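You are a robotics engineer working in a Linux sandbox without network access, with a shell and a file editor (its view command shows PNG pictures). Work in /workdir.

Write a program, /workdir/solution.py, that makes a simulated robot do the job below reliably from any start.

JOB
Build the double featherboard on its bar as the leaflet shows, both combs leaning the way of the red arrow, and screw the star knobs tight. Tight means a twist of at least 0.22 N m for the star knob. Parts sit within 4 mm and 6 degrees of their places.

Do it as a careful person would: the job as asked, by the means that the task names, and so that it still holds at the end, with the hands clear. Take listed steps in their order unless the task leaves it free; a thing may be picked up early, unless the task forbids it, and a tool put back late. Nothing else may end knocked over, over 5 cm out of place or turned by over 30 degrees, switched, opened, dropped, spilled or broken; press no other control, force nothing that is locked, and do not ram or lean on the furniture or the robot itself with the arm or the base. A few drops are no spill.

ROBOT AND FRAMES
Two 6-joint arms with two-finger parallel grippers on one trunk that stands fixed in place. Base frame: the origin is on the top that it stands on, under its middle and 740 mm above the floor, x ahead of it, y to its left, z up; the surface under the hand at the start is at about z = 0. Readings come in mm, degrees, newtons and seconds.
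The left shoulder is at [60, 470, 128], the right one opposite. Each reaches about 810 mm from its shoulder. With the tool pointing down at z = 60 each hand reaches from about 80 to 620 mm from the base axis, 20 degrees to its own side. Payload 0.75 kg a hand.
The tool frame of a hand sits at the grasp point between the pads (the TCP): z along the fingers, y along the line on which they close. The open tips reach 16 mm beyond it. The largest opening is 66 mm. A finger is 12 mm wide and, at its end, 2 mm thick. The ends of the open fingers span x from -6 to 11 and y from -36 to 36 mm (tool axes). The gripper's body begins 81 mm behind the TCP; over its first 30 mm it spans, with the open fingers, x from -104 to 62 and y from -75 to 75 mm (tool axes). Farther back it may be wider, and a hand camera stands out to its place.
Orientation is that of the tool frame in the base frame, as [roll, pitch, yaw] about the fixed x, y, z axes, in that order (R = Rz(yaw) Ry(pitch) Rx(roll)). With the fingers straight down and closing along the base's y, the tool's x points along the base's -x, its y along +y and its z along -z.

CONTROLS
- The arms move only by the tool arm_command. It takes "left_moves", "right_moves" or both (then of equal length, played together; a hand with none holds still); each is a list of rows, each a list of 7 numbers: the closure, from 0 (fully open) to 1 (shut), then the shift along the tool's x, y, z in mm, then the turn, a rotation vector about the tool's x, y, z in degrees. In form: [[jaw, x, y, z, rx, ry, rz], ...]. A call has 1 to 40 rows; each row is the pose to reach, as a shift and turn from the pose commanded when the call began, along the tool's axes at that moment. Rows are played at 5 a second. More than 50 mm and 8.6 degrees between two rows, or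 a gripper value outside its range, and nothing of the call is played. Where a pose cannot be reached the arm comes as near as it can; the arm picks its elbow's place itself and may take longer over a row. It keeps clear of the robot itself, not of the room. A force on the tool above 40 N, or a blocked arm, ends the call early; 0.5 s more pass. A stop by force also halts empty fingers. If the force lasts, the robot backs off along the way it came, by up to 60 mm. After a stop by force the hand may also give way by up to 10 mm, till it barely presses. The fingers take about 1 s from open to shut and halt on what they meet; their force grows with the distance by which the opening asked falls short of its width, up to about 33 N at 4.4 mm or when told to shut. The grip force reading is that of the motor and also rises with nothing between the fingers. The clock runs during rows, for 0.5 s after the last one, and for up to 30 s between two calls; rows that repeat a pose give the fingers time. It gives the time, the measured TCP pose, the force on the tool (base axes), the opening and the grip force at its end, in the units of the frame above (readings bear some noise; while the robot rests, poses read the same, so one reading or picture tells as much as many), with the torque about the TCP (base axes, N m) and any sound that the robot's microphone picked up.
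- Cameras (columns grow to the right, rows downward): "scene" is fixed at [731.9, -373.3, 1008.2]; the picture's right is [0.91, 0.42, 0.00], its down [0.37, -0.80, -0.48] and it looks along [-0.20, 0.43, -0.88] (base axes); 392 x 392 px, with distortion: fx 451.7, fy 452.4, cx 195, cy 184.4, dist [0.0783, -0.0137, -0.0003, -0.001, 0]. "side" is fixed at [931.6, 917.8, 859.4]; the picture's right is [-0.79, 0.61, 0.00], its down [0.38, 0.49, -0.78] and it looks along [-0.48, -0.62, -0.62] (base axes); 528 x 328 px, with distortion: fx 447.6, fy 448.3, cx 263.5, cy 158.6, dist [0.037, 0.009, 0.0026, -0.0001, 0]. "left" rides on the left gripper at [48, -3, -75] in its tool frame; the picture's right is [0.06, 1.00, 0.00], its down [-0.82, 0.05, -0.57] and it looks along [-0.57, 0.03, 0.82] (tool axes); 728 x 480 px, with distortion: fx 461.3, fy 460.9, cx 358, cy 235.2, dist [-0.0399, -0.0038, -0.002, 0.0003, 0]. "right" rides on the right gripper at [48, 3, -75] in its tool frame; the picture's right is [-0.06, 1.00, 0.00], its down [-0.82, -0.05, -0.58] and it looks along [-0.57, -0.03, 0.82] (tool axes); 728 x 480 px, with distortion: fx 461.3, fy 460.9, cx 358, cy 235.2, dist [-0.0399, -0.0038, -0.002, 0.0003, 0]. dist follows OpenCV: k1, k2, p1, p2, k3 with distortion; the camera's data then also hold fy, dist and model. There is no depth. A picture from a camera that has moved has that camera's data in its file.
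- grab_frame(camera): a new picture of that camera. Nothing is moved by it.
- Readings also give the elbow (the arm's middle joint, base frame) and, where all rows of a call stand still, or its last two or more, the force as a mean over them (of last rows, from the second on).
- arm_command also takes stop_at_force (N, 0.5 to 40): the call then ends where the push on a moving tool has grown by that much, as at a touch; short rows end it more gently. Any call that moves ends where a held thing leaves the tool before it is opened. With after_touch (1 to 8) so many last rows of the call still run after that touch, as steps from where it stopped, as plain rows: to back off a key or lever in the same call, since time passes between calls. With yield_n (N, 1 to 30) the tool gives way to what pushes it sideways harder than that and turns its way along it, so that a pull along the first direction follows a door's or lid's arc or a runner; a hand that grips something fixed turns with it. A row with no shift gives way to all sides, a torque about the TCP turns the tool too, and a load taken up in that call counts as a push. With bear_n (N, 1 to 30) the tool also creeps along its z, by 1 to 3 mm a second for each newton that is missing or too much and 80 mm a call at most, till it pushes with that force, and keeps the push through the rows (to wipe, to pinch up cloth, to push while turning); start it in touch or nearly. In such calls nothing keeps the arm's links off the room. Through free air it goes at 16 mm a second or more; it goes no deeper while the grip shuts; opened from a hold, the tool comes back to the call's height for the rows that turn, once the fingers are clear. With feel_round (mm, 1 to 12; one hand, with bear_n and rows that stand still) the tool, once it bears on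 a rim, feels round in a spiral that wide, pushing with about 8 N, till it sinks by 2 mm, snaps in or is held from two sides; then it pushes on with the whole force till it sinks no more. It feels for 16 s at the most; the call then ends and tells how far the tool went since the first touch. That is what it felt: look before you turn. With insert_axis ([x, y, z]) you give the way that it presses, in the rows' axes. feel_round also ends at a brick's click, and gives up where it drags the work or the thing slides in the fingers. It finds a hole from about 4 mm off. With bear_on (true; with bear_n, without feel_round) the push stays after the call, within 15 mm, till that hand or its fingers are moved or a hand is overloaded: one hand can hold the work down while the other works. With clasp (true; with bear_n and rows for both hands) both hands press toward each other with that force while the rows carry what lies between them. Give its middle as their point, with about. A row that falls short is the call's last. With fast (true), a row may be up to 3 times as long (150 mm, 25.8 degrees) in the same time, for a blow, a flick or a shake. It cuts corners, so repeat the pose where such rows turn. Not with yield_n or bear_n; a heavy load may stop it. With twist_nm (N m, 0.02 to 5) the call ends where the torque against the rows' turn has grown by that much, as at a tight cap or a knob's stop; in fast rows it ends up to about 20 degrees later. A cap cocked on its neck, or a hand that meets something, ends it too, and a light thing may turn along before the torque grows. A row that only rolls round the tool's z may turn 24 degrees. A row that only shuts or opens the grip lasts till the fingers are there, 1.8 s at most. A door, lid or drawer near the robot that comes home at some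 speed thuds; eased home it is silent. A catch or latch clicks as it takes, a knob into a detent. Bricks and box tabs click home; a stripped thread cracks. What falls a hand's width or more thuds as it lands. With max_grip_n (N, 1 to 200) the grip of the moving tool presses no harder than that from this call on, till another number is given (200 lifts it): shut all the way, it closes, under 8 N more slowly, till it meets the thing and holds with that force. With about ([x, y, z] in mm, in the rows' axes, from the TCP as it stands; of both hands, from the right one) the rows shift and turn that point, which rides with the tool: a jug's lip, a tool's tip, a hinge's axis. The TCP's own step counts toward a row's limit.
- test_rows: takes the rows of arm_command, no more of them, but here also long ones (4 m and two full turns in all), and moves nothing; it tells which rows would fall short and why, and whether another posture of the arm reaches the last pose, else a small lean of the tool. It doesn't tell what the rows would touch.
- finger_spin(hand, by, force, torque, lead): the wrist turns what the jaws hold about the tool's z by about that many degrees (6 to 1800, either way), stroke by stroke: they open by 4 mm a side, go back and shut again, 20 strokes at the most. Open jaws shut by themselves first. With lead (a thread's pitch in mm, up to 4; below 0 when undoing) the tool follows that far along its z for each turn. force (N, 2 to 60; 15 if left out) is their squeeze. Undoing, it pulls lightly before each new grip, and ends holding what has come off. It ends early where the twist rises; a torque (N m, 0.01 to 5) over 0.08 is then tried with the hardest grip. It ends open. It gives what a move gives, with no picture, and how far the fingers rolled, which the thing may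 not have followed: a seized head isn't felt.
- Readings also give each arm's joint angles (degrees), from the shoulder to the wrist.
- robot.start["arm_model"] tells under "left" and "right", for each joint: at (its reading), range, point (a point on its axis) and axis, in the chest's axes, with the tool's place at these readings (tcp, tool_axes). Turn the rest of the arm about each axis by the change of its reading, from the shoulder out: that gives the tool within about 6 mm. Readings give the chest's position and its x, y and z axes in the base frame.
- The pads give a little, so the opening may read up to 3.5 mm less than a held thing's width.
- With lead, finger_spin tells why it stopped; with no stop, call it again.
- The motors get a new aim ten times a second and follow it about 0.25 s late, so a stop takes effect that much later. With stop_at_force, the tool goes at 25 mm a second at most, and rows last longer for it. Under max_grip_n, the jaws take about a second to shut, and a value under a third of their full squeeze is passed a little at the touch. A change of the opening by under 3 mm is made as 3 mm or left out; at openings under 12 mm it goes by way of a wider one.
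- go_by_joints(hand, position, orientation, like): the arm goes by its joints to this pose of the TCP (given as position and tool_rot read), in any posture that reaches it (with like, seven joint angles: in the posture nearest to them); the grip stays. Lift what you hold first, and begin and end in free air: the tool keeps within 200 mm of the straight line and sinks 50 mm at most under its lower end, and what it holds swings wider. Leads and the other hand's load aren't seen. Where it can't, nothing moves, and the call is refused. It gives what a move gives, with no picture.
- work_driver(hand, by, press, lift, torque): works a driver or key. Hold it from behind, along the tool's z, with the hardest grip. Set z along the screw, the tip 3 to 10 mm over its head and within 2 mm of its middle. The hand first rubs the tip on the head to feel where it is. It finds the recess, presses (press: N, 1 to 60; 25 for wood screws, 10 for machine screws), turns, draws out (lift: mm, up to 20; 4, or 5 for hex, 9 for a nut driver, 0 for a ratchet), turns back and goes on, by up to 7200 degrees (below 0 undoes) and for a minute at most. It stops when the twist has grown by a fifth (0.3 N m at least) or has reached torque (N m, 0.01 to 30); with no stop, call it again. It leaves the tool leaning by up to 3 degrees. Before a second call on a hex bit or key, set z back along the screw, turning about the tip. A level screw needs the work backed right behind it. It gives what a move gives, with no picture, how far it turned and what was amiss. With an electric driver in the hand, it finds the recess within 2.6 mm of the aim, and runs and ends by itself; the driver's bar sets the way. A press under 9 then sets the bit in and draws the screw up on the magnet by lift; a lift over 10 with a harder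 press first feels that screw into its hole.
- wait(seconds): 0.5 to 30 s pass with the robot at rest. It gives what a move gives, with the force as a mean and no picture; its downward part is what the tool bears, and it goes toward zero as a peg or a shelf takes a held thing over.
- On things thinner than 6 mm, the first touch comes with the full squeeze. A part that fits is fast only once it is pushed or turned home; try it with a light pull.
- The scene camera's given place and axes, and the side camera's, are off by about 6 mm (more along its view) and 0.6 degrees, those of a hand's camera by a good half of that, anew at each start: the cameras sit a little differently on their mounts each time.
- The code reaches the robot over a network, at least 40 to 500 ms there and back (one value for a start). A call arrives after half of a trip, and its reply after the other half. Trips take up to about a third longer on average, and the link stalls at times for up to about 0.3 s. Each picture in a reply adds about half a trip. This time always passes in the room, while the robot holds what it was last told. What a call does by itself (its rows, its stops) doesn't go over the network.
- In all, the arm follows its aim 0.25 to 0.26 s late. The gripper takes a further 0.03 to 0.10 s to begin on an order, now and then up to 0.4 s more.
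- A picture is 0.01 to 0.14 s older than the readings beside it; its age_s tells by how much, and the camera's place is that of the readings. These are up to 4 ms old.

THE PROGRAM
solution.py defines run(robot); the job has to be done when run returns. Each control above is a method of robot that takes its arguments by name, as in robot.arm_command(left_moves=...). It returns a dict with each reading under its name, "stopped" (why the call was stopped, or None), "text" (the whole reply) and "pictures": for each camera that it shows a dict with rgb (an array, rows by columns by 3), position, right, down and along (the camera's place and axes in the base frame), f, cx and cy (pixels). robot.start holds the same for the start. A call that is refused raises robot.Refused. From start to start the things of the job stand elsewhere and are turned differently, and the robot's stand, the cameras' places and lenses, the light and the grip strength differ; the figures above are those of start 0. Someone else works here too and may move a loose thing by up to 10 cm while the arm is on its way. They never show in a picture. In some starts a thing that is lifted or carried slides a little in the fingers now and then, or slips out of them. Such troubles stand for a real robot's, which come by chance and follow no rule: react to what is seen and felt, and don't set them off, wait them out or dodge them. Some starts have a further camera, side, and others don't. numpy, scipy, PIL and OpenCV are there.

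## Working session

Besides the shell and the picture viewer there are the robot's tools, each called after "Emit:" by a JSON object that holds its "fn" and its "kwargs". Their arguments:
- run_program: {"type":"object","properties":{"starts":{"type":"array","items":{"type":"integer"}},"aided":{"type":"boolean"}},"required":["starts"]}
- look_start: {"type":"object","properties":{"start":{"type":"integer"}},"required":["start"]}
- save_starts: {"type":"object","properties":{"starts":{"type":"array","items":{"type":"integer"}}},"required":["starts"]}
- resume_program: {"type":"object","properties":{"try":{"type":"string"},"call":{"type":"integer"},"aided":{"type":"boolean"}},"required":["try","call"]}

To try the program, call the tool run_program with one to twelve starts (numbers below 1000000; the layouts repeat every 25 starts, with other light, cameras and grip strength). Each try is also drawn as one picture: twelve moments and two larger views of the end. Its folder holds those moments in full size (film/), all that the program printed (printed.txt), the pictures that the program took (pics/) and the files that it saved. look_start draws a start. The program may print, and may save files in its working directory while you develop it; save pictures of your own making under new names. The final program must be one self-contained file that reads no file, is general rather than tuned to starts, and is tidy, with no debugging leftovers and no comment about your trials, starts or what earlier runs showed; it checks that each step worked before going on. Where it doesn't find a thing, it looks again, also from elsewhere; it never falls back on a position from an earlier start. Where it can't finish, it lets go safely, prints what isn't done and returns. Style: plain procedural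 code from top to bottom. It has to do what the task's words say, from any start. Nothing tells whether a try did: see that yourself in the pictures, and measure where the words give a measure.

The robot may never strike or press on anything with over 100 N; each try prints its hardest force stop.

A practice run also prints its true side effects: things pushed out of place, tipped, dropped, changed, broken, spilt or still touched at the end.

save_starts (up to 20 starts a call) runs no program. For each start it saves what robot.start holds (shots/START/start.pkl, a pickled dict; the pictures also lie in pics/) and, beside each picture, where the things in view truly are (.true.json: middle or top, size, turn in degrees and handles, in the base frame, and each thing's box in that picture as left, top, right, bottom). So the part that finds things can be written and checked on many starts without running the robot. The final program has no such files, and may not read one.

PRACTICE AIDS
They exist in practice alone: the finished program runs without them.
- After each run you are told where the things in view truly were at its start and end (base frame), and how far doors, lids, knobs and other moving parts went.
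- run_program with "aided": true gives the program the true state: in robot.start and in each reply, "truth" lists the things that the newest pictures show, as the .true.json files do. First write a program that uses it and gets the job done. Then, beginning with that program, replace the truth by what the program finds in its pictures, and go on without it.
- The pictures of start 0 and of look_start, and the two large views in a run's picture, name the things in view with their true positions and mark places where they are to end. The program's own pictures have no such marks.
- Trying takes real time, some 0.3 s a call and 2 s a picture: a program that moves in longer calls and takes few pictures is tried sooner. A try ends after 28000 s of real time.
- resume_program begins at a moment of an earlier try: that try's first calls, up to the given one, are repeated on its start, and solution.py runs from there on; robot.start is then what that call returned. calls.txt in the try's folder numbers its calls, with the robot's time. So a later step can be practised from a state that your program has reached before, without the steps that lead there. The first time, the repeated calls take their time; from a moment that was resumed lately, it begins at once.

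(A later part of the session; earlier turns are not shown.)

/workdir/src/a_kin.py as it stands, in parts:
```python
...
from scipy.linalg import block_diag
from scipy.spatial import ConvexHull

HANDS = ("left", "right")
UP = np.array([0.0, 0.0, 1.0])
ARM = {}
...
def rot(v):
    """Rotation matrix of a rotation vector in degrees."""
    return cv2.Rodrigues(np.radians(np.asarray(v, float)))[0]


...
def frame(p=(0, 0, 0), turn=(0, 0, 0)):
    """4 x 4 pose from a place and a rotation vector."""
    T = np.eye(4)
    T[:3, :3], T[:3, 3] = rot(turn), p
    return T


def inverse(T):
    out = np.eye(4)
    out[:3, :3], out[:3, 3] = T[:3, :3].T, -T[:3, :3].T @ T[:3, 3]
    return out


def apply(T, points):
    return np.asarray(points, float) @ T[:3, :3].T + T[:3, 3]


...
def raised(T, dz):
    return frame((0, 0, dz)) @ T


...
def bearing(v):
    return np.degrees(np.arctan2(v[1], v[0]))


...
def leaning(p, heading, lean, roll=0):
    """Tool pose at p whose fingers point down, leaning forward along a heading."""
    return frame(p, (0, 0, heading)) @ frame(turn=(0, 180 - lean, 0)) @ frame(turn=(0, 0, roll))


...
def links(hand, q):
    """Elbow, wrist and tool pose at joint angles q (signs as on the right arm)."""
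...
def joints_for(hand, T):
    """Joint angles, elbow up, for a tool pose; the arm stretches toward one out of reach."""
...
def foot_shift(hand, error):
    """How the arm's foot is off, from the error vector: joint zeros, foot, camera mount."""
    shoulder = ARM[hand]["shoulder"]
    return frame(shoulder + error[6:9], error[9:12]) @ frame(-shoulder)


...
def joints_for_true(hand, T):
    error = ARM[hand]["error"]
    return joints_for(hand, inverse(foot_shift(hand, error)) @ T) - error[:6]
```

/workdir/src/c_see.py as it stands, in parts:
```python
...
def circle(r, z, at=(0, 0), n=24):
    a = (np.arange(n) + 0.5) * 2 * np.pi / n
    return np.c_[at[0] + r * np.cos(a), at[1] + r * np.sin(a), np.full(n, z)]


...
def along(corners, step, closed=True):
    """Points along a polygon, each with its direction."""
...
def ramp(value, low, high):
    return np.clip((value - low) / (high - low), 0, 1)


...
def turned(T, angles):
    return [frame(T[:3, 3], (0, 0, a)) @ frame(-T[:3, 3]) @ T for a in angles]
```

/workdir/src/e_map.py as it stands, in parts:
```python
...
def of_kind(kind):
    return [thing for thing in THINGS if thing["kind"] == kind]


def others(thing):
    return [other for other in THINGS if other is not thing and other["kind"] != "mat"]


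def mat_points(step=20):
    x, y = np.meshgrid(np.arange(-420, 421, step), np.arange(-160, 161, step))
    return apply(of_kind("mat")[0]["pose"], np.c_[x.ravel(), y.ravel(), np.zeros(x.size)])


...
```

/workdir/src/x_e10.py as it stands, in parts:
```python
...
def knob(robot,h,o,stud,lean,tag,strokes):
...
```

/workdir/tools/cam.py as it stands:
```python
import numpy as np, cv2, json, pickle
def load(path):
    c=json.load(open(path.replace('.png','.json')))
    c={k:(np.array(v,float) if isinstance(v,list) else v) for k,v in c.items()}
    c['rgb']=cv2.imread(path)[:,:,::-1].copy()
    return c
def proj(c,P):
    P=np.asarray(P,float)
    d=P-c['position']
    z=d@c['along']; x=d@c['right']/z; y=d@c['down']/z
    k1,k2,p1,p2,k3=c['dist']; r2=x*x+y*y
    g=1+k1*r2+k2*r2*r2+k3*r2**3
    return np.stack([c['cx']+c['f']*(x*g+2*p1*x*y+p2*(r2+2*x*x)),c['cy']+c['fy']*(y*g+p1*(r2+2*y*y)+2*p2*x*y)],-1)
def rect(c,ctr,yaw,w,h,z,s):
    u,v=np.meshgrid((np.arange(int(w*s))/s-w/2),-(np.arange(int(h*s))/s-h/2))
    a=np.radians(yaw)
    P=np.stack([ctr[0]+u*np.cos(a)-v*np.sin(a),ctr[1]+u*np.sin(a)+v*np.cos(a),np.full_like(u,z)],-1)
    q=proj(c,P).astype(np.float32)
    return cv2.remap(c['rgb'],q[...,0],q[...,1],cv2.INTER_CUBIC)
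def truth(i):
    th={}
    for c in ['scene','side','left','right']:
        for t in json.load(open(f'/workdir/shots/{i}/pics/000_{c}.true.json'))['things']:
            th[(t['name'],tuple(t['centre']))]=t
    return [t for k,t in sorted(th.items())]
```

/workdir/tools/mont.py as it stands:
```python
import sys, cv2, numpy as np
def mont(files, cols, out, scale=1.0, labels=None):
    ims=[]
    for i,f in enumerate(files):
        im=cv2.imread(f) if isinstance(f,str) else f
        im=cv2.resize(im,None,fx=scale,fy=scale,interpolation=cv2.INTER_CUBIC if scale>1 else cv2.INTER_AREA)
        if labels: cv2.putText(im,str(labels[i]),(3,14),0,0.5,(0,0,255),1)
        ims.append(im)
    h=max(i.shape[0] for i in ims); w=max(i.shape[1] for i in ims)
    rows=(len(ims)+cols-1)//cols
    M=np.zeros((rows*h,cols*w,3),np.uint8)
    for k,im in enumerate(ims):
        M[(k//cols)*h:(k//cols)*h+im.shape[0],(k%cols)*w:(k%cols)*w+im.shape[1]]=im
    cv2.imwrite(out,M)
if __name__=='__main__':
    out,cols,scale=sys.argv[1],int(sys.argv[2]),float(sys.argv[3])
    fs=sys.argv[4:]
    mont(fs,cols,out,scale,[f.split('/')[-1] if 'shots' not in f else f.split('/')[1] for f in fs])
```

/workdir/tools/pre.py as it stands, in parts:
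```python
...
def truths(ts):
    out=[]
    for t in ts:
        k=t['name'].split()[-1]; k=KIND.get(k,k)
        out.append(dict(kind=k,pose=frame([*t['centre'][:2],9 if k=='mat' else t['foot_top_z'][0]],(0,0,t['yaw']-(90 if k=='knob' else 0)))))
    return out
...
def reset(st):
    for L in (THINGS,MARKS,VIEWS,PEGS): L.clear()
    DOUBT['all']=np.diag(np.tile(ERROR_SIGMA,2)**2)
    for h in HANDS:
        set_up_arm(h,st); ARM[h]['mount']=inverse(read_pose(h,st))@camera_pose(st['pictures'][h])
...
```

```bash
cd /workdir; cat src/x_e10.py; cat tools/pre.py tools/d1.py tools/c9.py tools/mkx.py src/x_leaf.py src/x_data.py
```

```text
def ok(h,T):
    q=joints_for_true(h,T); e,w,_=links(h,q); R=ARM[h]['range']
    return np.linalg.norm(w-ARM[h]['shoulder'])<594 and abs(q[5])<165 and 10<q[4]<120 and abs(q[3])<80
def grip(p,heading,lean,a=9):
    return leaning(p,heading,lean)@frame((0,0,-a))
def away(robot,h):
    s=1 if h=='left' else -1
    swing(robot,h,joints_for(h,leaning([450,s*330,220],-s*20,0)))

def pick(robot,h,P,G,tag,opening=66):
    T=P@G; ARM[h]['jaw']=1-opening/66
    swing(robot,h,joints_for_true(h,raised(T,90))); glide(robot,h,raised(T,15)); settle(robot,h,raised(T,15),2,2)
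    glide(robot,h,T,5); m=trim(robot,h,np.zeros(3),T[:3,3],(.8,1.2),4); set_jaw(robot,h,0,5); say(tag,'pick',m,ARM[h]['width'])
    W=where(h); held=inverse(W)@P; g=inverse(G)
    held[1,3]=g[1,3]; held[:3,:3]=g[:3,:3]
    glide(robot,h,raised(T,20),5);glide(robot,h,raised(T,110))
    return held
def come(robot,h,P,held,start=20,step=4):
    """descend to P (part pose), learning the offset"""
    c=np.zeros(3); pt=held[:3,3]; T=P@inverse(held)
    glide(robot,h,raised(T,start+8)); glide(robot,h,raised(T,start),4)
    for z in np.arange(start-step,-.1,-step):
        e=P[:3,3]+[0,0,z+step]-apply(where(h),pt); c+=.5*e
        glide(robot,h,shifted(raised(T,z),c),step)
    return c
def attempt(robot,h,held,top,yaw):
    pt=held[:3,3]; P=frame(top,(0,0,yaw)); T=P@inverse(held)
    c=come(robot,h,raised(P,3),held); tr=[apply(where(h),pt)-top]
    for k,z in enumerate((-1,-5,-7,-7,-7)):
        e=top-apply(where(h),pt); c[:2]+=.5*e[:2]
        A=shifted(raised(T,z),c)
        if k<3: glide(robot,h,A,2)
        else:
            a=np.arange(1,13)*np.pi/3
            play(robot,h,led(h,[joints_for_true(h,shifted(A,[k-1.5*0,0,0]*np.array(0)+(k-1)*np.array([np.cos(t),np.sin(t),0]))) for t in a]+[joints_for_true(h,raised(A,-1))]))
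        d=apply(where(h),pt)-top; tr.append(d)
        if d[2]<-3.5: break
    say('   ',k,d[2]<-3.5,*[t.round(1) for t in tr],ARM[h]['reply'][h+'_wrist_force'])
    return d[2]<-3.5,c
def over(robot,h,held,top,yaw,tag):
    pt=held[:3,3]; H=frame(top+[0,0,31],(0,0,yaw))@inverse(held)
    swing(robot,h,joints_for_true(h,H)); snap(robot,h,tag+'1',['ash','waln'])
    if tag in 'cd':
        for off in [(0,0),(0,1.5),(0,-1.5),(1.5,0),(-1.5,0),(0,2.5),(0,-2.5),(2.5,0),(-2.5,0)]:
            say(' test',off); attempt(robot,h,held,top+[*off,0],yaw); glide(robot,h,raised(goal(h),25),4)
        snap(robot,h,tag+'3',['ash','waln','bar'])
    for off in [(0,0),(0,0),(0,1.5),(0,-1.5),(1.5,0),(-1.5,0),(0,3),(0,-3)]:
        say(' off',off); good,c=attempt(robot,h,held,top+[*off,0],yaw)
        if good: ARM[h]['c']=c; return True
        glide(robot,h,raised(goal(h),25),4)
    return False
def down(robot,h,held,top,yaw,z):
    pt=held[:3,3]; now=apply(where(h),pt)[2]
    for to in np.linspace(now,z-1,int((now-z)/12)+2)[1:]:
        glide(robot,h,frame([*top[:2],to]+ARM[h]['c'],(0,0,yaw))@inverse(held),3)
        d=apply(where(h),pt)-[*top[:2],z]
    say('   down',d,ARM[h]['reply'][h+'_wrist_force'])
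def leave(robot,h,tag,names):
    set_jaw(robot,h,min(66,ARM[h]['width']+14)); glide(robot,h,raised(goal(h),20),5); T=goal(h); T[2,3]=150; glide(robot,h,T); snap(robot,h,tag+'2',names); away(robot,h)
def board(robot,h,o,bar,z,tag):
    B=frame(o[1],(0,0,o[2])); top=np.array([bar[0]-6.8,bar[1],89]); s=1 if h=='left' else -1
    for lean in range(20,50,5):
        G=grip([s*15,0,12],90+s*90,lean)
        if ok(h,raised(B@G,60)) and ok(h,frame(top+[0,0,20],(0,0,90))@G): break
    held=pick(robot,h,B,G,tag); assert over(robot,h,held,top,90,tag); down(robot,h,held,top,90,z); leave(robot,h,tag,['ash'])
def ring(robot,h,o,stud,z,tag,hz,names):
    p=np.array(o[1]); top=np.array([*stud[:2],89]); sh=ARM[h]['shoulder']
    G=grip([0,0,hz],0,25); yaw=bearing(top-sh)
    held=pick(robot,h,frame(p,(0,0,bearing(p-sh))),G,tag,44); assert over(robot,h,held,top,yaw,tag); down(robot,h,held,top,yaw,z); leave(robot,h,tag,names)
def knob(robot,h,o,stud,lean,tag,strokes):
    p=np.array(o[1]); sh=ARM[h]['shoulder']
    hd=bearing(p-sh); hd+=wrap(o[2]+90-hd,36)
    side=1 if abs(wrap(hd+90-o[2],72))<1 else -1
    G=grip([0,side*1.4,16],0,lean,5)
    held=pick(robot,h,frame(p,(0,0,hd)),G,tag,56); pt=held[:3,3]
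    hd=bearing(stud-sh); top=np.array([*stud[:2],89.])
    assert over(robot,h,held,top,hd+36,tag)
    down(robot,h,held,top,hd+36,80)
    snap(robot,h,tag+'2',['knob']); z=apply(where(h),pt)[2]
    def arc(a0,a1,z,st=7):
        n=int(np.ceil(abs(a1-a0)/st)); return [joints_for_true(h,frame([*top[:2],z],(0,0,hd+a))@inverse(held)) for a in np.linspace(a0,a1,n+1)[1:]]
    for k in range(strokes):
        parts=[(36,-36)] if k<22 else [(a,a-6) for a in range(36,-36,-6)]
        for a in parts:
            r=play(robot,h,led(h,arc(*a,z-2,7 if k<22 else 2)))
            W=where(h); f=apply(W,pt); M=np.array(r[h+'_wrist_torque'])+np.cross(W[:3,3]-f,r[h+'_wrist_force'])/1000
            lag=wrap(bearing((W@held)[:3,0])-hd-a[1])
            if k%4==0 and a[1]==-36 or M[2]>.14 or lag>.8: say('stroke',k,a[1],r['time_s'],f-top,'lag',round(lag,1),r[h+'_wrist_force'],M,r[h+'_grip_width'],r['stopped'] or '',r['text'][r['text'].find('sound'):][:60] if 'sound' in r['text'] else '')
            if M[2]>.9: break
        if k%4==0 or M[2]>.9: snap(robot,h,tag+f'h{k:02d}',['knob'])
        if M[2]>.9: break
        z-=.25
        set_jaw(robot,h,50,2)
        play(robot,h,led(h,arc(-36,36,z))); m=trim(robot,h,pt,np.array([*top[:2],z]),(.9,1.5),3); set_jaw(robot,h,0,3)
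    leave(robot,h,tag+'i',['knob'])
def run(robot):
    S=0; boot(robot,S)
    O=OB[S]; bar=np.array(O[8][1]); sl=bar+[0,45,0]; sr=bar-[0,45,0]
    board(robot,'left',O[1],bar,18.6,'a')
    ring(robot,'left',O[4],sl,36.6,'b',12,['walnut'])
    ring(robot,'right',O[2],sr,36.6,'c',12,['walnut'])
    board(robot,'right',O[0],bar,54.6,'d')
    ring(robot,'left',O[5],sl,79,'e',1.5,['brass'])
    ring(robot,'right',O[3],sr,79,'f',1.5,['brass'])
    knob(robot,'left',O[6],sl,22,'g',45)
    knob(robot,'left',O[7],sr,25,'k',45)
import glob,pickle,time,sys
for _f in sorted(glob.glob('/workdir/src/[a-w]_*.py')): exec(compile(open(_f).read(),_f,'exec'))
np.set_printoptions(precision=2,suppress=True,linewidth=200)
sys.path.insert(0,'/workdir/tools')
from mont import mont
DATA=['024_start3']+[f'025_start{i}' for i in range(4,14)]
KIND={'featherboard':'comb','board':'mat'}
def truths(ts):
    out=[]
    for t in ts:
        k=t['name'].split()[-1]; k=KIND.get(k,k)
        out.append(dict(kind=k,pose=frame([*t['centre'][:2],9 if k=='mat' else t['foot_top_z'][0]],(0,0,t['yaw']-(90 if k=='knob' else 0)))))
    return out
def draw(pic,things,s=1,col=(0,255,0),im=None):
    if im is None: im=cv2.resize(pic['rgb'][:,:,::-1],None,fx=s,fy=s,interpolation=cv2.INTER_CUBIC)
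    for p in [apply(t['pose'],so) for t in things for c,so in SOLIDS[t['kind']]]+list(pic['fingers']):
        cv2.polylines(im,[cv2.convexHull(np.clip((pixels(pic,p)+.5)*s,-9000,9000).round().astype(np.int32))],True,col,1)
    return im
def reset(st):
    for L in (THINGS,MARKS,VIEWS,PEGS): L.clear()
    DOUBT['all']=np.diag(np.tile(ERROR_SIGMA,2)**2)
    for h in HANDS:
        set_up_arm(h,st); ARM[h]['mount']=inverse(read_pose(h,st))@camera_pose(st['pictures'][h])
PER={'mat':180,'knob':72,'spacer':1e-9,'washer':1e-9}
def versus(t,tr):
    o=min([o for o in tr if o['kind']==t['kind']],key=lambda o:np.linalg.norm(o['pose'][:3,3]-t['pose'][:3,3]))
    return np.r_[(t['pose']-o['pose'])[:3,3],wrap(bearing(t['pose'][:3,0])-bearing(o['pose'][:3,0]),PER.get(t['kind'],360))]
REC=[]
def trace():
    global seek,fit_edges,surprise,sight
    s0,f0,u0,g0=seek,fit_edges,surprise,sight
    def sight(pic,t,*a,**k):
        REC.append([t['kind'][:2]]); r=g0(pic,t,*a,**k)
        if len(REC[-1])==1: REC.pop()
        elif not r: REC[-1].append('X')
        return r
    def seek(*a,**k):
        r=s0(*a,**k); REC and REC[-1].append('r%d s%.2f'%(np.max(a[3]),r[0])); return r
    def fit_edges(*a,**k):
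        r=f0(*a,**k); REC and REC[-1].append('f%.2f'%(r['share'] if r else -1)); return r
    def surprise(*a):
        r=u0(*a); REC and REC[-1].append('u%d'%r); return r
def flush():
    s=' | '.join(' '.join(r) for r in REC); REC.clear(); return s
def show_fit(pic,kind,T0,fit,heights,s=2):
    im=cv2.resize(pic['rgb'][:,:,::-1],None,fx=s,fy=s,interpolation=cv2.INTER_CUBIC); A=[]
    for T,col in ((T0,(255,0,0)),(fit['pose'] if fit else T0,(0,255,0))):
        at=clear_edges(pic,kind,T,heights)[1]; A+=list(at)
        for x,y in at: cv2.circle(im,(int((x+.5)*s),int((y+.5)*s)),1,col,-1)
    x0,y0=np.maximum((np.min(A,0)-12)*s,0).astype(int); x1,y1=((np.max(A,0)+12)*s).astype(int)
    im=im[y0:y1,x0:x1]; k=min(1,460/max(im.shape[:2]))
    return cv2.resize(im,None,fx=k,fy=k,interpolation=cv2.INTER_AREA)
exec(open('/workdir/tools/pre.py').read())
from cam import truth
def job(i):
    st=pickle.load(open(f'shots/{i}/start.pkl','rb')); reset(st); t0=time.time()
    for t in truths(truth(i)): THINGS.append(t)
    bar=of_kind('bar')[0]['pose']; out=[]
    if len(THINGS)!=11: out.append('only %d'%len(THINGS))
    lean=lambda G:round(np.degrees(np.arccos(-G[2,2])))
    for kind,S in seats():
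        seat=bar@S; s=kind[0]+':'
        for k in range(3):
            p=min([plan_for(t,seat) for t in of_kind(kind) if 'built' not in t]+[{'cost':np.inf}],key=lambda p:p['cost'])
            if p['cost']==np.inf: s+='FAIL'; break
            s+='%s%d/%.0f%s'%(p['hand'][0],lean(p['grip']),p['cost'],'' if p['final'] else '>'); p['thing']['pose']=p['to']
            if p['final']: p['thing']['built']=1; break
        if kind=='knob' and p['cost']<np.inf:
            c,h,G,sp=plan_strokes(p['thing']); s+='[%s%d/%.0f]'%(h[0],lean(G),c)
        out.append(s)
    return '%2d %.0fs '%(i,time.time()-t0)+' '.join(out)
from multiprocessing import Pool
for r in Pool(2).imap(job,range(25)): print(r)
exec(open('/workdir/tools/pre.py').read())
import json
st=pickle.load(open('shots/0/start.pkl','rb')); reset(st)
def tube(h,q):
    e,w,T=links(h,q); s=ARM[h]['shoulder']; c=s+rot((0,0,q[0]))@rot((0,q[1],0))[:,2]*300
    return s,c,e,w,T
L=frame((185,130,0),(0,0,88)); S=apply(L,np.array([[x,-96+153*t,265*t] for x in np.linspace(-210,210,85) for t in np.linspace(0,1,60)]))
for name,p,hd,lean in (('spacer',(455,90,48.6),None,25),('comb',(448,60,30),-90,20),('comb',(448,60,30),-90,25),('knobR',(455,0,92),-86,25),('knobR',(455,0,92),-14,25),('knobL',(455,90,92),-80,22)):
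    hd=bearing(np.array(p)-ARM['left']['shoulder']) if hd is None else hd
    q=joints_for('left',leaning(p,hd,lean)@frame((0,0,-9))); s,c,e,w,T=tube('left',q)
    d=np.array([np.linalg.norm(S-(s+(c-s)*t),axis=1).min() for t in np.linspace(0,1,11)])
    print(name,q.round(),d.round(),np.linalg.norm(S-e,axis=1).min().round())
# picture of the arm with the model drawn in
ims=[]
for i,cam in ((0,'side'),(7,'scene'),(12,'scene'),(13,'side')):
    st=pickle.load(open(f'shots/{i}/start.pkl','rb')); reset(st); p=st['pictures'][cam]; pic=dict(p,eye=camera_pose(p)); im=cv2.resize(np.uint8(255*(p['rgb'][:,:,::-1]/255)**.5),None,fx=1.7,fy=1.7,interpolation=cv2.INTER_CUBIC)
    for h in HANDS:
        s,c,e,w,T=tube(h,ARM[h]['aim']); cv2.polylines(im,[((pixels(pic,np.array([s,c,e,w,T[:3,3]]))+.5)*1.7).astype(np.int32)],False,(0,255,0),1)
    ims.append(im)
mont(ims,2,'view/m.png')
import sys,pickle,numpy as np
# build an experiment: kinematics + motion + offline calibration + given script
E=pickle.load(open('/workdir/view/err.pkl','rb'))
s=open('/workdir/src/a_kin.py').read()+open('/workdir/src/b_move.py').read()
s+='\nERR='+repr({k:v[0].round(4).tolist() for k,v in E.items()})+'\n'
OB={}
for i in (0,1,2):
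    out,M,O,G=pickle.load(open(f'/workdir/view/fitb{i}.pkl','rb'))
    OB[i]=[(o['kind'],o['p'].round(2).tolist(),round(float(np.degrees(np.arctan2(o['R'][1,0],o['R'][0,0]))),2)) for o in O]
s+='OB='+repr(OB)+'\n'
s+='''
import pickle
np.set_printoptions(precision=2,suppress=True,linewidth=200)
def say(*a):
    open('log.txt','a').write(' '.join(str(x) for x in a)+'\\n')
def boot(robot,S,resume=False):
    for h in HANDS:
        set_up_arm(h,robot.start); ARM[h]['error']=np.array(ERR[S,h]); ARM[h]['push']=np.zeros(6)
    for h,s in (('left',1),('right',-1)):
        q=joints_for(h,leaning([380,s*330,260],-s*20,0)); anchor(robot,h,q); ARM[h]['goal']=q
def state(h,tag,T=None):
    r=ARM[h]['reply']; W=where(h)
    say(tag,'t',r['time_s'],'p',W[:3,3],'' if T is None else ('miss',W[:3,3]-T[:3,3],rotvec(W[:3,:3]@T[:3,:3].T)),'F',r[h+'_wrist_force'],'M',r[h+'_wrist_torque'],'w',r[h+'_grip_width'],r[h+'_grasp_force'],r['stopped'] or '')
def snap(robot,cam,tag,names=()):
    r=robot.grab_frame(camera=cam); cv2.imwrite(f'x_{tag}.png',r['pictures'][cam]['rgb'][:,:,::-1])
    for t in r.get('truth',[]):
        if any(n in t['name'] for n in names): say('   truth',t['name'],t['centre'],t['yaw'],t['tilt'],t['foot_top_z'])
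'''
s+=open(sys.argv[1]).read()
open('/workdir/solution.py','w').write(s)
def run(robot):
    boot(robot,0); h='left'
    q=joints_for('right',leaning([280,-560,280],-20,0)); anchor(robot,'right',q)
    def grey():
        p=robot.grab_frame(camera='scene')['pictures']['scene']; return cv2.cvtColor(p['rgb'],cv2.COLOR_RGB2GRAY)
    for b in (-34,-40,-46,-52,-60,-72):
        Q=lambda a:np.array([b,a,95-a,0,25,0.])
        swing(robot,h,np.r_[ARM[h]['goal'][0],Q(10)[1:]]); swing(robot,h,Q(10)); a0={-34:38,-40:28}.get(b,20); swing(robot,h,Q(a0))
        g0=grey(); m=np.zeros_like(g0); cv2.fillConvexPoly(m,np.array([[5,110],[75,30],[130,110],[40,190]]),1); m[cv2.erode(g0,np.ones((9,9)))>250]=0; m[cv2.blur(g0,(15,15))<150]=0
        P=cv2.goodFeaturesToTrack(g0,60,.05,4,mask=m)
        for a in np.arange(a0+1,62,1.):
            swing(robot,h,Q(a)); g=grey(); P1,ok,_=cv2.calcOpticalFlowPyrLK(g0,g,P,None,winSize=(11,11))
            d=np.median(np.linalg.norm((P1-P)[:,0],axis=1))
            if d>.25: break
        say(b,a,round(d,2),len(P),(ARM[h]['q']+ARM[h]['error'][:6]).round(2).tolist())
    swing(robot,h,Q(10))
def ok(h,T):
    q=joints_for_true(h,T); e,w,_=links(h,q)
    return np.linalg.norm(w-ARM[h]['shoulder'])<594 and abs(q[5])<165 and 10<q[4]<120 and abs(q[3])<80 and T[2,3]>125 and w[0]>270
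def view(p,dist,heading,lean,roll):
    return leaning(p,heading,lean,roll)@frame(-np.array([48-dist*.36,0,-75+dist*.933]))
def run(robot):
    log=[]
    for h,s in (('left',1),('right',-1)):
        set_up_arm(h,robot.start); ARM[h]['push']=np.zeros(6)
        q=joints_for(h,leaning([280,s*560,280],s*20,0)); anchor(robot,h,q); ARM[h]['goal']=q
    r=robot.grab_frame(camera='scene'); truth=r['truth']; log.append(('scene',None,r['pictures']['scene']))
    if 'side' in robot.start['pictures']: log.append(('side',None,robot.grab_frame(camera='side')['pictures']['side']))
    t0=robot.start['truth']; say([t['name'] for t in t0]); say([t['name'] for t in truth])
    kit=([t for t in t0 if 'kit' in t['name']] or [dict(centre=[520,45,12])])[0]; truth=truth+[dict(name='x bar',centre=[kit['centre'][0]-45,kit['centre'][1],20])]
    get=lambda n,h:np.array(min([t['centre'] for t in truth if t['name'].endswith(n)] or [kit['centre']],key=lambda c:np.linalg.norm(c-ARM[h]['shoulder'])))
    for h,s in (('left',1),('right',-1)):
        park=ARM[h]['goal']; sh=ARM[h]['shoulder']
        for n,dist,dh,lean,roll in [('featherboard',380,0,0,0),('featherboard',240,0,0,70),('featherboard',240,0,0,-70),('spacer',220,35,25,0),('washer',220,-35,25,0),('knob',230,0,0,0),('bar',340,0,0,0),('bar',260,-35,25,0),('bar',260,35,25,0),('bar',260,0,10,60),('bar',260,0,10,-60)]:
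            p=get(n,h); p[2]=20
            for more in range(0,40,5):
                T=view(p,dist,bearing(p-sh)+dh,lean+more,roll)
                if ok(h,T): break
            else: continue
            swing(robot,h,joints_for_true(h,T)); r=play(robot,h,[ARM[h]['aim']]*2)
            g=robot.grab_frame(camera=h); log.append((h,read_pose(h,r),g['pictures'][h]))
        swing(robot,h,park)
    r=robot.grab_frame(camera='scene')
    st={k:v for k,v in robot.start.items()}
    pickle.dump((log,truth,r['truth'],st),open('log.pkl','wb'))
```

View /workdir/start0/pics/000_scene.png

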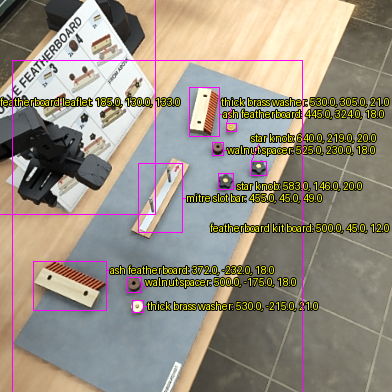

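View /workdir/runs/026_start0/film.png

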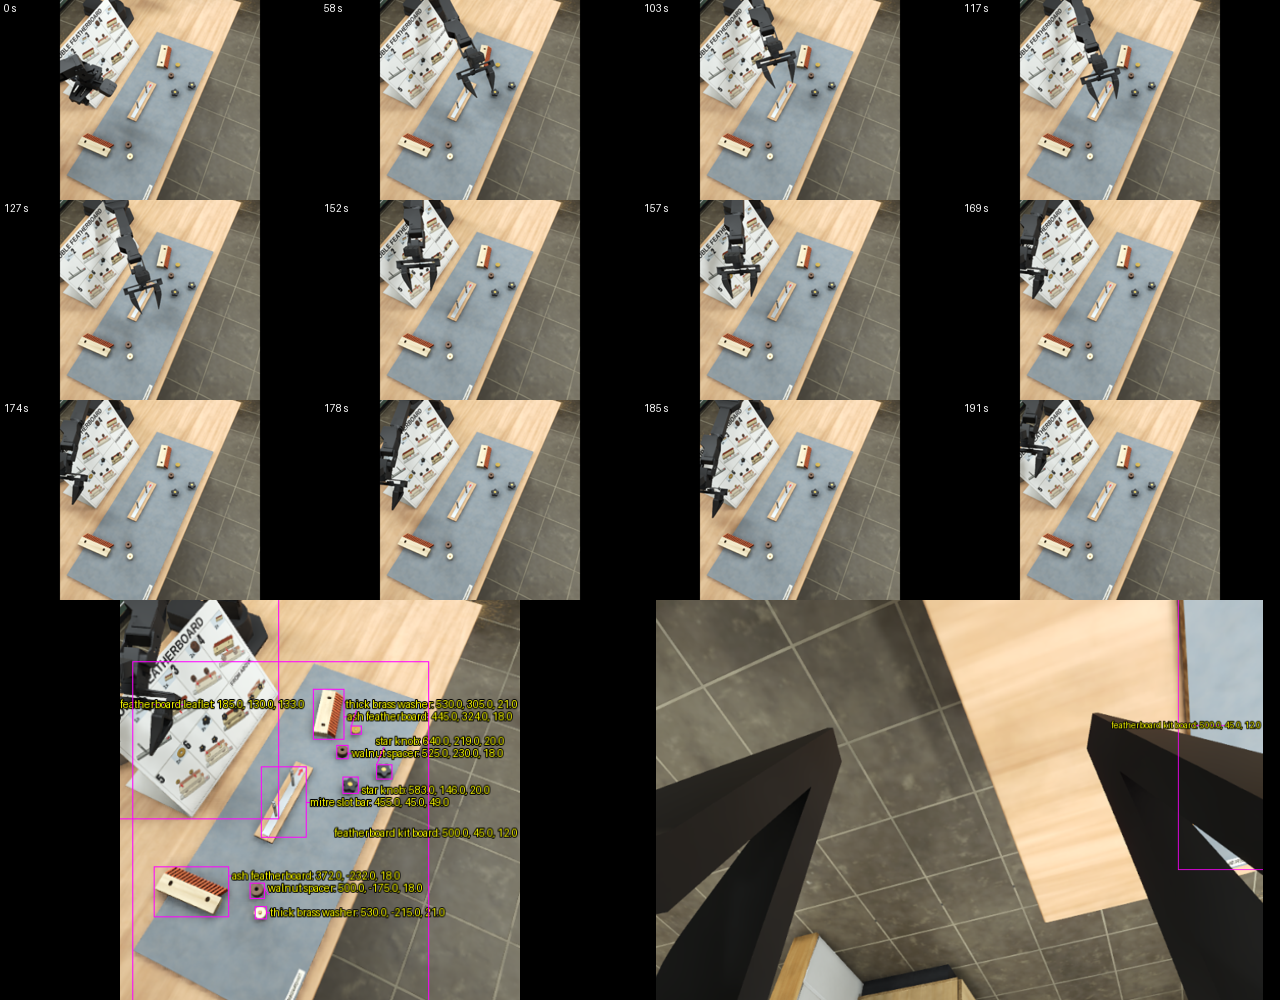

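```bash
cd /workdir; cat runs/026_start0/log.txt; cat > tools/d2.py <<'E'
exec(open('/workdir/tools/pre.py').read())
st=pickle.load(open('shots/0/start.pkl','rb')); reset(st)
def tube(h,q):
    e,w,T=links(h,q); s=ARM[h]['shoulder']; c=s+rot((0,0,q[0]))@rot((0,q[1],0))[:,2]*300
    return s,c,e,w,T
L=frame((185,130,0),(0,0,88)); S=apply(L,np.array([[x,-96+153*t,265*t] for x in np.linspace(-210,210,169) for t in np.linspace(0,1,120)]))
def rep(name,q):
    s,c,e,w,T=tube('left',q); ts=np.linspace(0,1,31)
    d=np.array([np.linalg.norm(S-(s+(c-s)*t),axis=1).min() for t in ts]); d2=np.array([np.linalg.norm(S-(s+(e-s)*t),axis=1).min() for t in ts]); d3=np.array([np.linalg.norm(S-(e+(w-e)*t),axis=1).min() for t in ts])
    k=d.argmin(); p=s+(c-s)*ts[k]; near=S[np.linalg.norm(S-p,axis=1).argmin()]; loc=(rot((0,0,q[0]))@rot((0,q[1],0))).T@(near-s)
    print(name,q.round(),'tube %.0f@%.2f line %.0f@%.2f fore %.0f@%.2f'%(d.min(),ts[k],d2.min(),ts[d2.argmin()],d3.min(),ts[d3.argmin()]),'nearest in upper frame',loc.round())
for b,a in ((-34.7,60.4),(-40.5,61.1),(-46.5,41.6),(-52.6,27.7),(-60.3,23.7),(-72.5,39.6)):
    rep('probe',np.array([b,a,95-a,0,25,0]))
for name,p,hd,lean in (('spacer',(455,90,48.6),None,25),('comb',(448,60,30),-90,20),('comb',(448,60,30),-90,25),('knobR',(455,0,92),-86,25),('knobR',(455,0,92),-14,25),('knobL',(455,90,92),-80,22)):
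    hd=bearing(np.array(p)-ARM['left']['shoulder']) if hd is None else hd
    rep(name,joints_for('left',leaning(p,hd,lean)@frame((0,0,-9))))
print(ARM['left']['bend'],ARM['left']['lengths'],ARM['left']['range'])
E
OMP_NUM_THREADS=1 python tools/d2.py; grep -h -i -A3 "side effect\|pushed" runs/0{1,2}*/printed.txt 2>/dev/null | head -20; ls runs
```

```text
-34 61.0 0.04 60 [-34.67, 60.42, 34.65, 1.74, 22.67, -1.81]
-40 61.0 0.14 60 [-40.51, 61.07, 33.49, 0.83, 23.07, -1.06]
-46 42.0 0.27 60 [-46.5, 41.61, 53.45, 1.73, 22.68, -1.91]
-52 28.0 0.26 58 [-52.56, 27.65, 67.66, 1.3, 22.72, -1.31]
-60 24.0 0.52 36 [-60.32, 23.68, 71.46, 1.34, 22.78, -1.13]
-72 40.0 4.98 60 [-72.48, 39.64, 55.48, 1.87, 22.71, -1.73]
probe [-35.  60.  35.   0.  25.   0.] tube 46@0.60 line 36@0.60 fore 122@0.00 nearest in upper frame [ 12. -44. 181.]
probe [-40.  61.  34.   0.  25.   0.] tube 30@0.60 line 19@0.60 fore 106@0.00 nearest in upper frame [  9. -28. 184.]
probe [-46.  42.  53.   0.  25.   0.] tube 38@0.67 line 24@0.63 fore 105@0.00 nearest in upper frame [ 17. -33. 199.]
probe [-53.  28.  67.   0.  25.   0.] tube 69@0.63 line 34@0.67 fore 109@0.00 nearest in upper frame [ 67. -18. 190.]
probe [-60.  24.  71.   0.  25.   0.] tube 81@0.63 line 44@0.63 fore 114@0.03 nearest in upper frame [ 81.   2. 185.]
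probe [-72.  40.  55.   0.  25.   0.] tube 41@0.67 line 22@0.77 fore 54@0.13 nearest in upper frame [ 24.  33. 198.]
spacer [-44.  27.  89.  -0.  39.  -0.] tube 76@0.63 line 49@0.63 fore 120@0.03 nearest in upper frame [ 65. -40. 187.]
comb [-41.  38.  71. -18.  58.  57.] tube 54@0.67 line 41@0.63 fore 118@0.00 nearest in upper frame [ 26. -47. 195.]
comb [-40.  37.  76. -24.  54.  62.] tube 59@0.63 line 46@0.63 fore 121@0.00 nearest in upper frame [ 31. -50. 193.]
knobR [-44.  42.  53. -18.  66.  46.] tube 41@0.67 line 28@0.63 fore 110@0.00 nearest in upper frame [ 13. -39. 198.]
knobR [-55.  42.  53.  18.  66. -46.] tube 20@0.67 line 0@0.63 fore 80@0.00 nearest in upper frame [ 17. -11. 201.]
knobL [-38.  29.  76. -17.  60.  48.] tube 77@0.63 line 56@0.63 fore 125@0.00 nearest in upper frame [ 55. -53. 187.]
11.230268220841324 (np.float64(305.8800745390258), np.float64(299.9653646673229), np.float64(199.67526136204253)) [[-175.  175.]
 [-104.   70.]
 [   2.  178.]
 [-175.  175.]
 [-105.  126.]
 [-175.  175.]]
002_start1
004_start0
005_start0
005_start1
005_start2
006_start1
007_start1
007_start2
008_start1
008_start2
008_start3
009_start1
009_start2
010_start1
011_start1
012_start0
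013_start0
014_start0
015_start0
016_start0
017_start1
018_start1
019_start0
020_start1
021_start0
023_start3
024_start3
025_start10
025_start11
025_start12
025_start13
025_start4
025_start5
025_start6
025_start7
025_start8
025_start9
026_start0
```

```bash
cd /workdir; cp -r src /tmp/src_ctx3; cat > src/f_plan.py <<'E'


# ---------------------------------------------------------------- planning

# Height of the grip over a part's foot, its depth in the fingers, the opening, and the width read when held.
GRIP = {"comb": (12, 9, 66, 57.0), "spacer": (12, 9, 42, 26.8), "washer": (1.5, 9, 38, 22.6), "knob": (16, 5, 52, 35.5)}
ANY_SPIN = range(0, 360, 15)
SPINS = {"comb": [0], "spacer": ANY_SPIN, "washer": ANY_SPIN, "knob": range(0, 360, 72)}
BACK_OFF, HOVER = 60, 30
HOPELESS = 1000


def wire(*boxes, step=14):
    return np.vstack([along(b, step)[:, :3] for b in boxes] + list(boxes))


HAND_BODY = wire(box(-19, 19, -75, 75, -75), box(-19, 19, -75, 75, -100), box(40, 62, -14, 14, -73),
                 box(40, 62, -14, 14, -93), box(-105, -62, -23, 23, -95), box(-122, -80, -23, 23, -140))
FINGER = wire(*[box(-x, x, 0, y, z) for z, x, y in ((16, 5.5, 2), (8, 8, 5), (-2, 12, 10), (-14, 16, 15),
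                                                    (-29, 21, 21), (-45, 27, 30), (-60, 19, 45))], step=9)
FACETS = np.vstack([circle(np.cos(a), np.sin(a), n=12) @ rot((0, 0, 15)) for a in np.radians([0, 30, 60])] + [UP])


def obstacles(things):
    """Planes that enclose each of these things; the bar's pieces count singly."""
    walls = []
    for thing in things:
        pieces, normals = [solid for _, solid in SOLIDS[thing["kind"]]], FACETS @ thing["pose"][:3, :3].T
        for piece in pieces if thing["kind"] == "bar" else [np.vstack(pieces)]:
            walls.append(np.c_[normals, -(apply(thing["pose"], piece) @ normals.T).max(0)])
    return np.float32(walls).transpose(1, 0, 2).reshape(-1, 4)


def distances(points, walls):
    over = walls[:, :3] @ np.float32(points).T + walls[:, 3:]
    return over.reshape(len(FACETS), -1, len(points)).max(0).min(0)


def outline(kind):
    """Points all over a part's outside."""
    if kind == "comb":
        return wire(box(-70, 70, -29, 29, 0), box(-70, 70, -10, 10, 0), box(-70, 70, -29, 29, 18), step=10)
    radius, height = {"spacer": (14, 18), "washer": (12, 3), "knob": (20, 22)}[kind]
    return np.vstack([circle(radius, 0, n=12), circle(radius, height, n=12), [[0, 0, 0]]])


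def room(hand, q, opening, walls, load=None):
    """How much room is left round the fingers and their load, and round the rest of the arm."""
    arm = ARM[hand]
    q = q + arm["error"][:6]
    elbow, wrist, T = links(hand, q)
    upper = rot((0, 0, q[0])) @ rot((0, q[1], 0))[:, 2] * arm["lengths"][0]
    share, tips = np.linspace(0, 1, 17)[:, None], FINGER + [0, opening / 2, 0]
    tips = [tips, tips * [1, -1, 1]] + ([apply(load["pose"], outline(load["kind"]))] if load else [])
    pieces = [(apply(T, np.vstack(tips)), 0), (apply(T, HAND_BODY), 3), (arm["shoulder"] + upper * share, 28),
              (elbow + (wrist - elbow) * share, 48), (apply(T, np.outer([-170, -145, -120], UP)), 42)]
    points = apply(foot_shift(hand, arm["error"]), np.vstack([p for p, _ in pieces]))
    gaps = np.minimum(distances(points, walls), points[:, 2] - MAT_TOP)
    gaps = [part.min() - r for part, (_, r) in zip(np.split(gaps, np.cumsum([len(p) for p, _ in pieces])), pieces)]
    return gaps[0], min(gaps[1:])


def posture_cost(hand, q):
    span = np.linalg.norm(links(hand, q)[1] - ARM[hand]["shoulder"])
    if not (250 < span < 602 and abs(q[0]) < 100 and q[1] < 68 and abs(q[3]) < 80 and 8 < q[4] < 120 and abs(q[5]) < 165):
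        return np.inf
    return (2 * ramp(span, 560, 594) + 4 * ramp(span, 594, 602) + abs(q[3]) / 60 + abs(q[5]) / 120
            + ramp(q[4], 25, 8) + ramp(q[4], 95, 120))


def cost_of(hand, poses, opening, walls, gap=2):
    """How awkward these tool poses are; infinite if one is out of reach or too near something."""
    qs = [joints_for_true(hand, T) for T in poses]
    cost, tight = max(posture_cost(hand, q) for q in qs), 0
    for q in qs if cost < np.inf else []:
        at_tips, spare = room(hand, q, opening, walls)
        if at_tips < gap or spare < 0:
            return np.inf
        tight = max(tight, ramp(at_tips, gap + 8, gap) + 4 * ramp(spare, 30, 0) ** 2)
    return cost + tight


def grip_pose(kind, lean, side=1):
    """The tool's pose in a part's frame; side -1 comes from the opposite direction."""
    height, depth = GRIP[kind][:2]
    point = {"comb": (-15 * side, 0, height), "knob": (0, 1.4, height)}.get(kind, (0, 0, height))
    return leaning(point, 90 - 90 * side, lean) @ frame((0, 0, -depth))


def grips(kind):
    """Every (hand, lean, side) that could hold a part, with its cost."""
    return {(hand, lean, side): abs(lean - 25) / 15 for hand in HANDS for lean in range(0, 61, 5)
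            for side in ((1, -1) if kind in ("comb", "knob") else (1,))}


def backed(T, by=BACK_OFF):
    return T @ frame((0, 0, -by))


def on_mat(T):
    return [T, backed(T, 25), backed(T), raised(T, 25)]


def on_studs(seat):
    lift = of_kind("bar")[0]["pose"][2, 3] + STUD_TOP + HOVER - seat[2, 3]
    return lambda T: [T, backed(T, 25), backed(T), raised(T, lift)]


def options_at(kind, P, spins, walls, way, keys):
    """For those of the grips that work on a part at P: the cost, and the part's pose after the best spin."""
    found = {}
    for hand, lean, side in keys:
        G, out = grip_pose(kind, lean, side), P[:3, 3] - ARM[hand]["shoulder"]
        poses = [A for A in turned(P, spins) if side * A[:3, 0] @ out > -0.3 * np.linalg.norm(out) or lean < 20]
        ranked = sorted([(posture_cost(hand, joints_for_true(hand, A @ G)), k) for k, A in enumerate(poses)])
        best = np.inf, P
        for lowest, k in ranked[:9]:
            if lowest + 1 < best[0]:
                cost = cost_of(hand, way(poses[k] @ G), GRIP[kind][2], walls)
                best = min(best, (cost, poses[k]), key=lambda option: option[0])
        if best[0] < np.inf:
            found[hand, lean, side] = best
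    return found


def free_spots(kind, near, walls):
    """Poses on the mat at which a part would lie well clear of the rest, the nearest first."""
    mat, points = of_kind("mat")[0]["pose"], outline(kind)
    for p in sorted(mat_points(40), key=lambda p: np.linalg.norm(p - near)):
        for yaw in range(0, 360, 30) if kind == "comb" else (0,):
            P = frame(p, (0, 0, yaw))
            inside = (np.abs(apply(inverse(mat) @ P, points)[:, :2]) < [410, 150]).all()
            if inside and distances(apply(P, points), walls).min() > 25:
                yield P


def stopover(kind, takes, gives, near, walls):
    """A spot on the mat to which one grip can bring a part and from which another takes it on."""
    base, free, plans = grips(kind), [0] if kind == "comb" else ANY_SPIN, []
    firsts, lasts = [sorted(o, key=lambda key: base[key] + o[key][0])[:6] for o in (takes, gives)]
    for P in free_spots(kind, near, walls):
        for key, (cost, to) in options_at(kind, P, free, walls, on_mat, firsts).items():
            for last, (more, _) in options_at(kind, to, SPINS[kind], walls, on_mat, lasts).items():
                plans.append((4 + 0.5 * (takes[key][0] + cost) + base[last] + more + gives[last][0], key, to))
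        if len(plans) > 60:
            break
    return plans


def plan_move(kind, things, places):
    """Which of the parts to take to which of the places, with which grip, and whether by way of the mat."""
    base, free, bar = grips(kind), [0] if kind == "comb" else ANY_SPIN, of_kind("bar")[0]["pose"]
    takes = [options_at(kind, t["pose"], SPINS[kind], obstacles(others(t)), on_mat, base) for t in things]
    walls = obstacles(others(None))
    gives = [options_at(kind, bar @ S, free, walls, on_studs(bar @ S), base) for S in places]
    pairs = {(i, j): min([(base[key] + take[key][0] + give[key][0], key, give[key][1]) for key in take if key in give]
                         + [(HOPELESS, (), None)]) for i, take in enumerate(takes) for j, give in enumerate(gives)}
    i, j = min(pairs, key=lambda a: 1.01 * pairs[a][0]
               + min([pairs[b][0] for b in pairs if a[0] != b[0] and a[1] != b[1]], default=0))
    (cost, key, to), thing, place = pairs[i, j], things[i], places[j]
    if cost > 8 and takes[i] and gives[j]:
        near = 0.7 * thing["pose"][:3, 3] + 0.3 * to_bar(place)[:3, 3]
        for plan in stopover(kind, takes[i], gives[j], near, obstacles(others(thing))):
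            if plan[0] < cost:
                (cost, key, to), place = plan, None
    if cost == HOPELESS:
        raise RuntimeError(f"no grip brings a {kind} to its place")
    return {"thing": thing, "hand": key[0], "grip": grip_pose(kind, *key[1:]), "place": place, "cost": cost,
            "spin": inverse(thing["pose"]) @ takes[i][key][1], "to": inverse(bar) @ to}


def to_bar(S):
    """A pose given in the bar's frame, in the base frame."""
    return of_kind("bar")[0]["pose"] @ S


def knob_grip(foot, heading, lean, side):
    """Tool pose on a knob whose lobe stands to the left of the heading (side 1) or to its right."""
    return frame(foot, (0, 0, heading + 90 - 90 * side)) @ grip_pose("knob", lean, side)


def plan_strokes(knob):
    """The hand, lean, last heading and length of the strokes that best turn a knob on its stud."""
    walls, plans, foot = obstacles(others(knob)), [], knob["pose"][:3, 3]
    for hand in HANDS:
        headings = bearing(foot - ARM[hand]["shoulder"]) + np.arange(-108, 109, 12)
        for lean in range(10, 51, 5):
            poses = [knob_grip(foot, heading, lean, 1) for heading in headings]
            costs = [cost_of(hand, [raised(T, -4), backed(T)], GRIP["knob"][2], walls, 0) for T in poses]
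            plans += [(abs(lean - 22) / 15 + max(costs[k:k + n + 1]) + 2.5 * (n == 3), hand, lean, headings[k], 12 * n)
                      for n in (3, 6) for k in range(len(headings) - n)]
    if min(plans)[0] == np.inf:
        raise RuntimeError("no hand can turn a knob")
    return min(plans)[1:]
E
python - <<'E'
import re
s=open('/workdir/src/a_kin.py').read()
s=s.replace("from scipy.spatial import ConvexHull\n","")
open('/workdir/src/a_kin.py','w').write(s)
E
cat > tools/d1.py <<'E'
exec(open('/workdir/tools/pre.py').read())
from cam import truth
LV=[("comb", 9.6,9.6), ("spacer", 27.6,27.6), ("comb", 45.6,45.6), ("washer", 63.6,70), ("knob", 66.3,74)]
def job(i):
    st=pickle.load(open(f'shots/{i}/start.pkl','rb')); reset(st); t0=time.time()
    for t in truths(truth(i)): THINGS.append(t)
    bar=of_kind('bar')[0]['pose']; out=[]
    lean=lambda G:round(np.degrees(np.arccos(-G[2,2])))
    for kind,z,zr in LV:
        places=[frame((x,-SLOT_Y*(kind=='comb'),zr)) for x in ((0,) if kind=='comb' else (STUD,-STUD))]; s=kind[0]+':'
        for k in range(6):
            if not places: break
            try: p=plan_move(kind,[t for t in of_kind(kind) if 'built' not in t],places)
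            except RuntimeError: s+='FAIL'; break
            s+='%s%d/%.0f%s'%(p['hand'][0],lean(p['grip']),p['cost'],' ' if p['place'] is not None else '>'); p['thing']['pose']=bar@p['to']
            if p['place'] is not None:
                p['thing']['built']=1; places=[S for S in places if S is not p['place']]
                if kind=='knob':
                    try: h,l,e,w=plan_strokes(p['thing']); s+='[%s%d %d %d]'%(h[0],l,e+w/2-bearing(p['thing']['pose'][:3,3]-ARM[h]['shoulder']),w)
                    except RuntimeError: s+='[FAIL]'
                p['thing']['pose']=raised(p['thing']['pose'],z-zr)
        out.append(s)
    return '%2d %.0fs '%(i,time.time()-t0)+' '.join(out)
from multiprocessing import Pool
for r in Pool(2).imap(job,[int(a) for a in sys.argv[1:]] or range(25)): print(r)
E
time OMP_NUM_THREADS=1 python tools/d1.py
```

```text
 0 5s c:l15/5  s:l25/2 r25/2  c:r30/5  w:FAIL k:l25/1 [l20 0 72]l30/2 [r30 0 72]
 1 4s c:l30/5  s:l25/2 r30/3  c:r40/7  w:FAIL k:l30/1 [l20 0 72]l40/6 [l35 0 72]
 2 4s c:l5/5  s:l25/2 r35/3  c:r5/10>l35/4  w:FAIL k:l25/1 [l20 0 72]r50/5 [l20 0 72]
 3 3s c:l30/5  s:l25/2 r30/3  c:r40/6  w:FAIL k:l30/2 [l20 0 72]r35/2 [r40 0 72]
 4 3s c:l5/5  s:l25/2 r35/3  c:r40/7  w:FAIL k:l25/1 [l20 0 72]r35/3 [l20 0 72]
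 5 7s c:l5/11>l35/6  s:l25/2 r35/3  c:r0/12>r40/6  w:FAIL k:r35/2 [r40 0 72]r50/8 [l25 -12 72]
 6 4s c:r25/4  s:l25/2 r25/2  c:l15/7  w:FAIL k:r25/1 [r20 0 72]l25/1 [l20 0 72]
 7 4s c:l15/10  s:l25/2 r30/3  c:FAIL w:l25/1 r30/2  k:l25/1 [l20 0 72]l45/6 [l35 0 72]
 8 5s c:l25/5  s:l25/2 r30/3  c:FAIL w:l25/1 r35/2  k:r40/3 [r45 12 72]l55/9 [l20 0 72]
 9 4s c:r40/8  s:l25/2 r30/3  c:l15/9  w:FAIL k:l40/3 [l20 0 72]r45/9 [r40 0 72]
10 3s c:l30/5  s:l25/2 r30/3  c:r40/6  w:FAIL k:r50/6 [r40 0 72]FAIL
11 3s c:l30/5  s:l25/2 r35/3  c:r40/7  w:FAIL k:l25/1 [l20 0 72]l45/4 [r40 0 72]
12 5s c:l5/5  s:l25/2 r30/4  c:r5/10>l35/3  w:FAIL k:l25/1 [l20 0 72]l45/5 [l20 0 72]
13 5s c:l5/4  s:l25/2 r35/3  c:FAIL w:l25/1 r35/2  k:l35/2 [l20 0 72]r40/3 [l20 0 72]
14 4s c:l35/6  s:l25/2 r35/3  c:FAIL w:l25/1 r35/2  k:r35/2 [r40 0 72]FAIL
15 3s c:r25/5  s:r25/2 l35/3  c:l45/7  w:FAIL k:l35/3 [r35 0 72]r45/5 [r20 0 72]
16 3s c:l5/4  s:l25/2 r35/3  c:r40/7  w:FAIL k:l30/2 [l20 0 72]l25/2 [l20 0 72]
17 4s c:r40/8  s:l25/2 r30/3  c:l15/9  w:FAIL k:r35/2 [r40 0 72]l45/6 [l20 0 72]
18 3s c:l5/4  s:l25/2 r35/3  c:r40/7  w:FAIL k:l25/1 [l20 0 72]l40/2 [l20 0 72]
19 4s c:l30/5  s:l25/2 r35/4  c:r40/7  w:FAIL k:l40/5 [l20 0 72]r50/8 [r40 0 72]
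20 6s c:l5/3  s:l25/2 r30/4  c:r0/9>l35/3  w:FAIL k:l25/1 [l20 0 72]r55/9 [l20 0 72]
21 3s c:l30/5  s:l25/2 r30/3  c:r40/7  w:FAIL k:l40/3 [l20 0 72]l45/7 [l35 0 72]
22 4s c:FAIL s:l25/1 r30/2  c:FAIL w:l25/1 r30/2  k:r30/2 [r40 0 72]l50/6 [l20 0 72]
23 4s c:l30/5  s:l25/2 r30/3  c:FAIL w:l25/1 r35/2  k:r35/2 [r40 0 72]l40/4 [l20 0 72]
24 5s c:l5/4  s:l25/2 r35/3  c:r5/10>l35/4  w:FAIL k:l40/5 [l20 0 72]r50/7 [l20 0 72]
real	0m52.556s
user	1m38.857s
sys	0m1.684s
```

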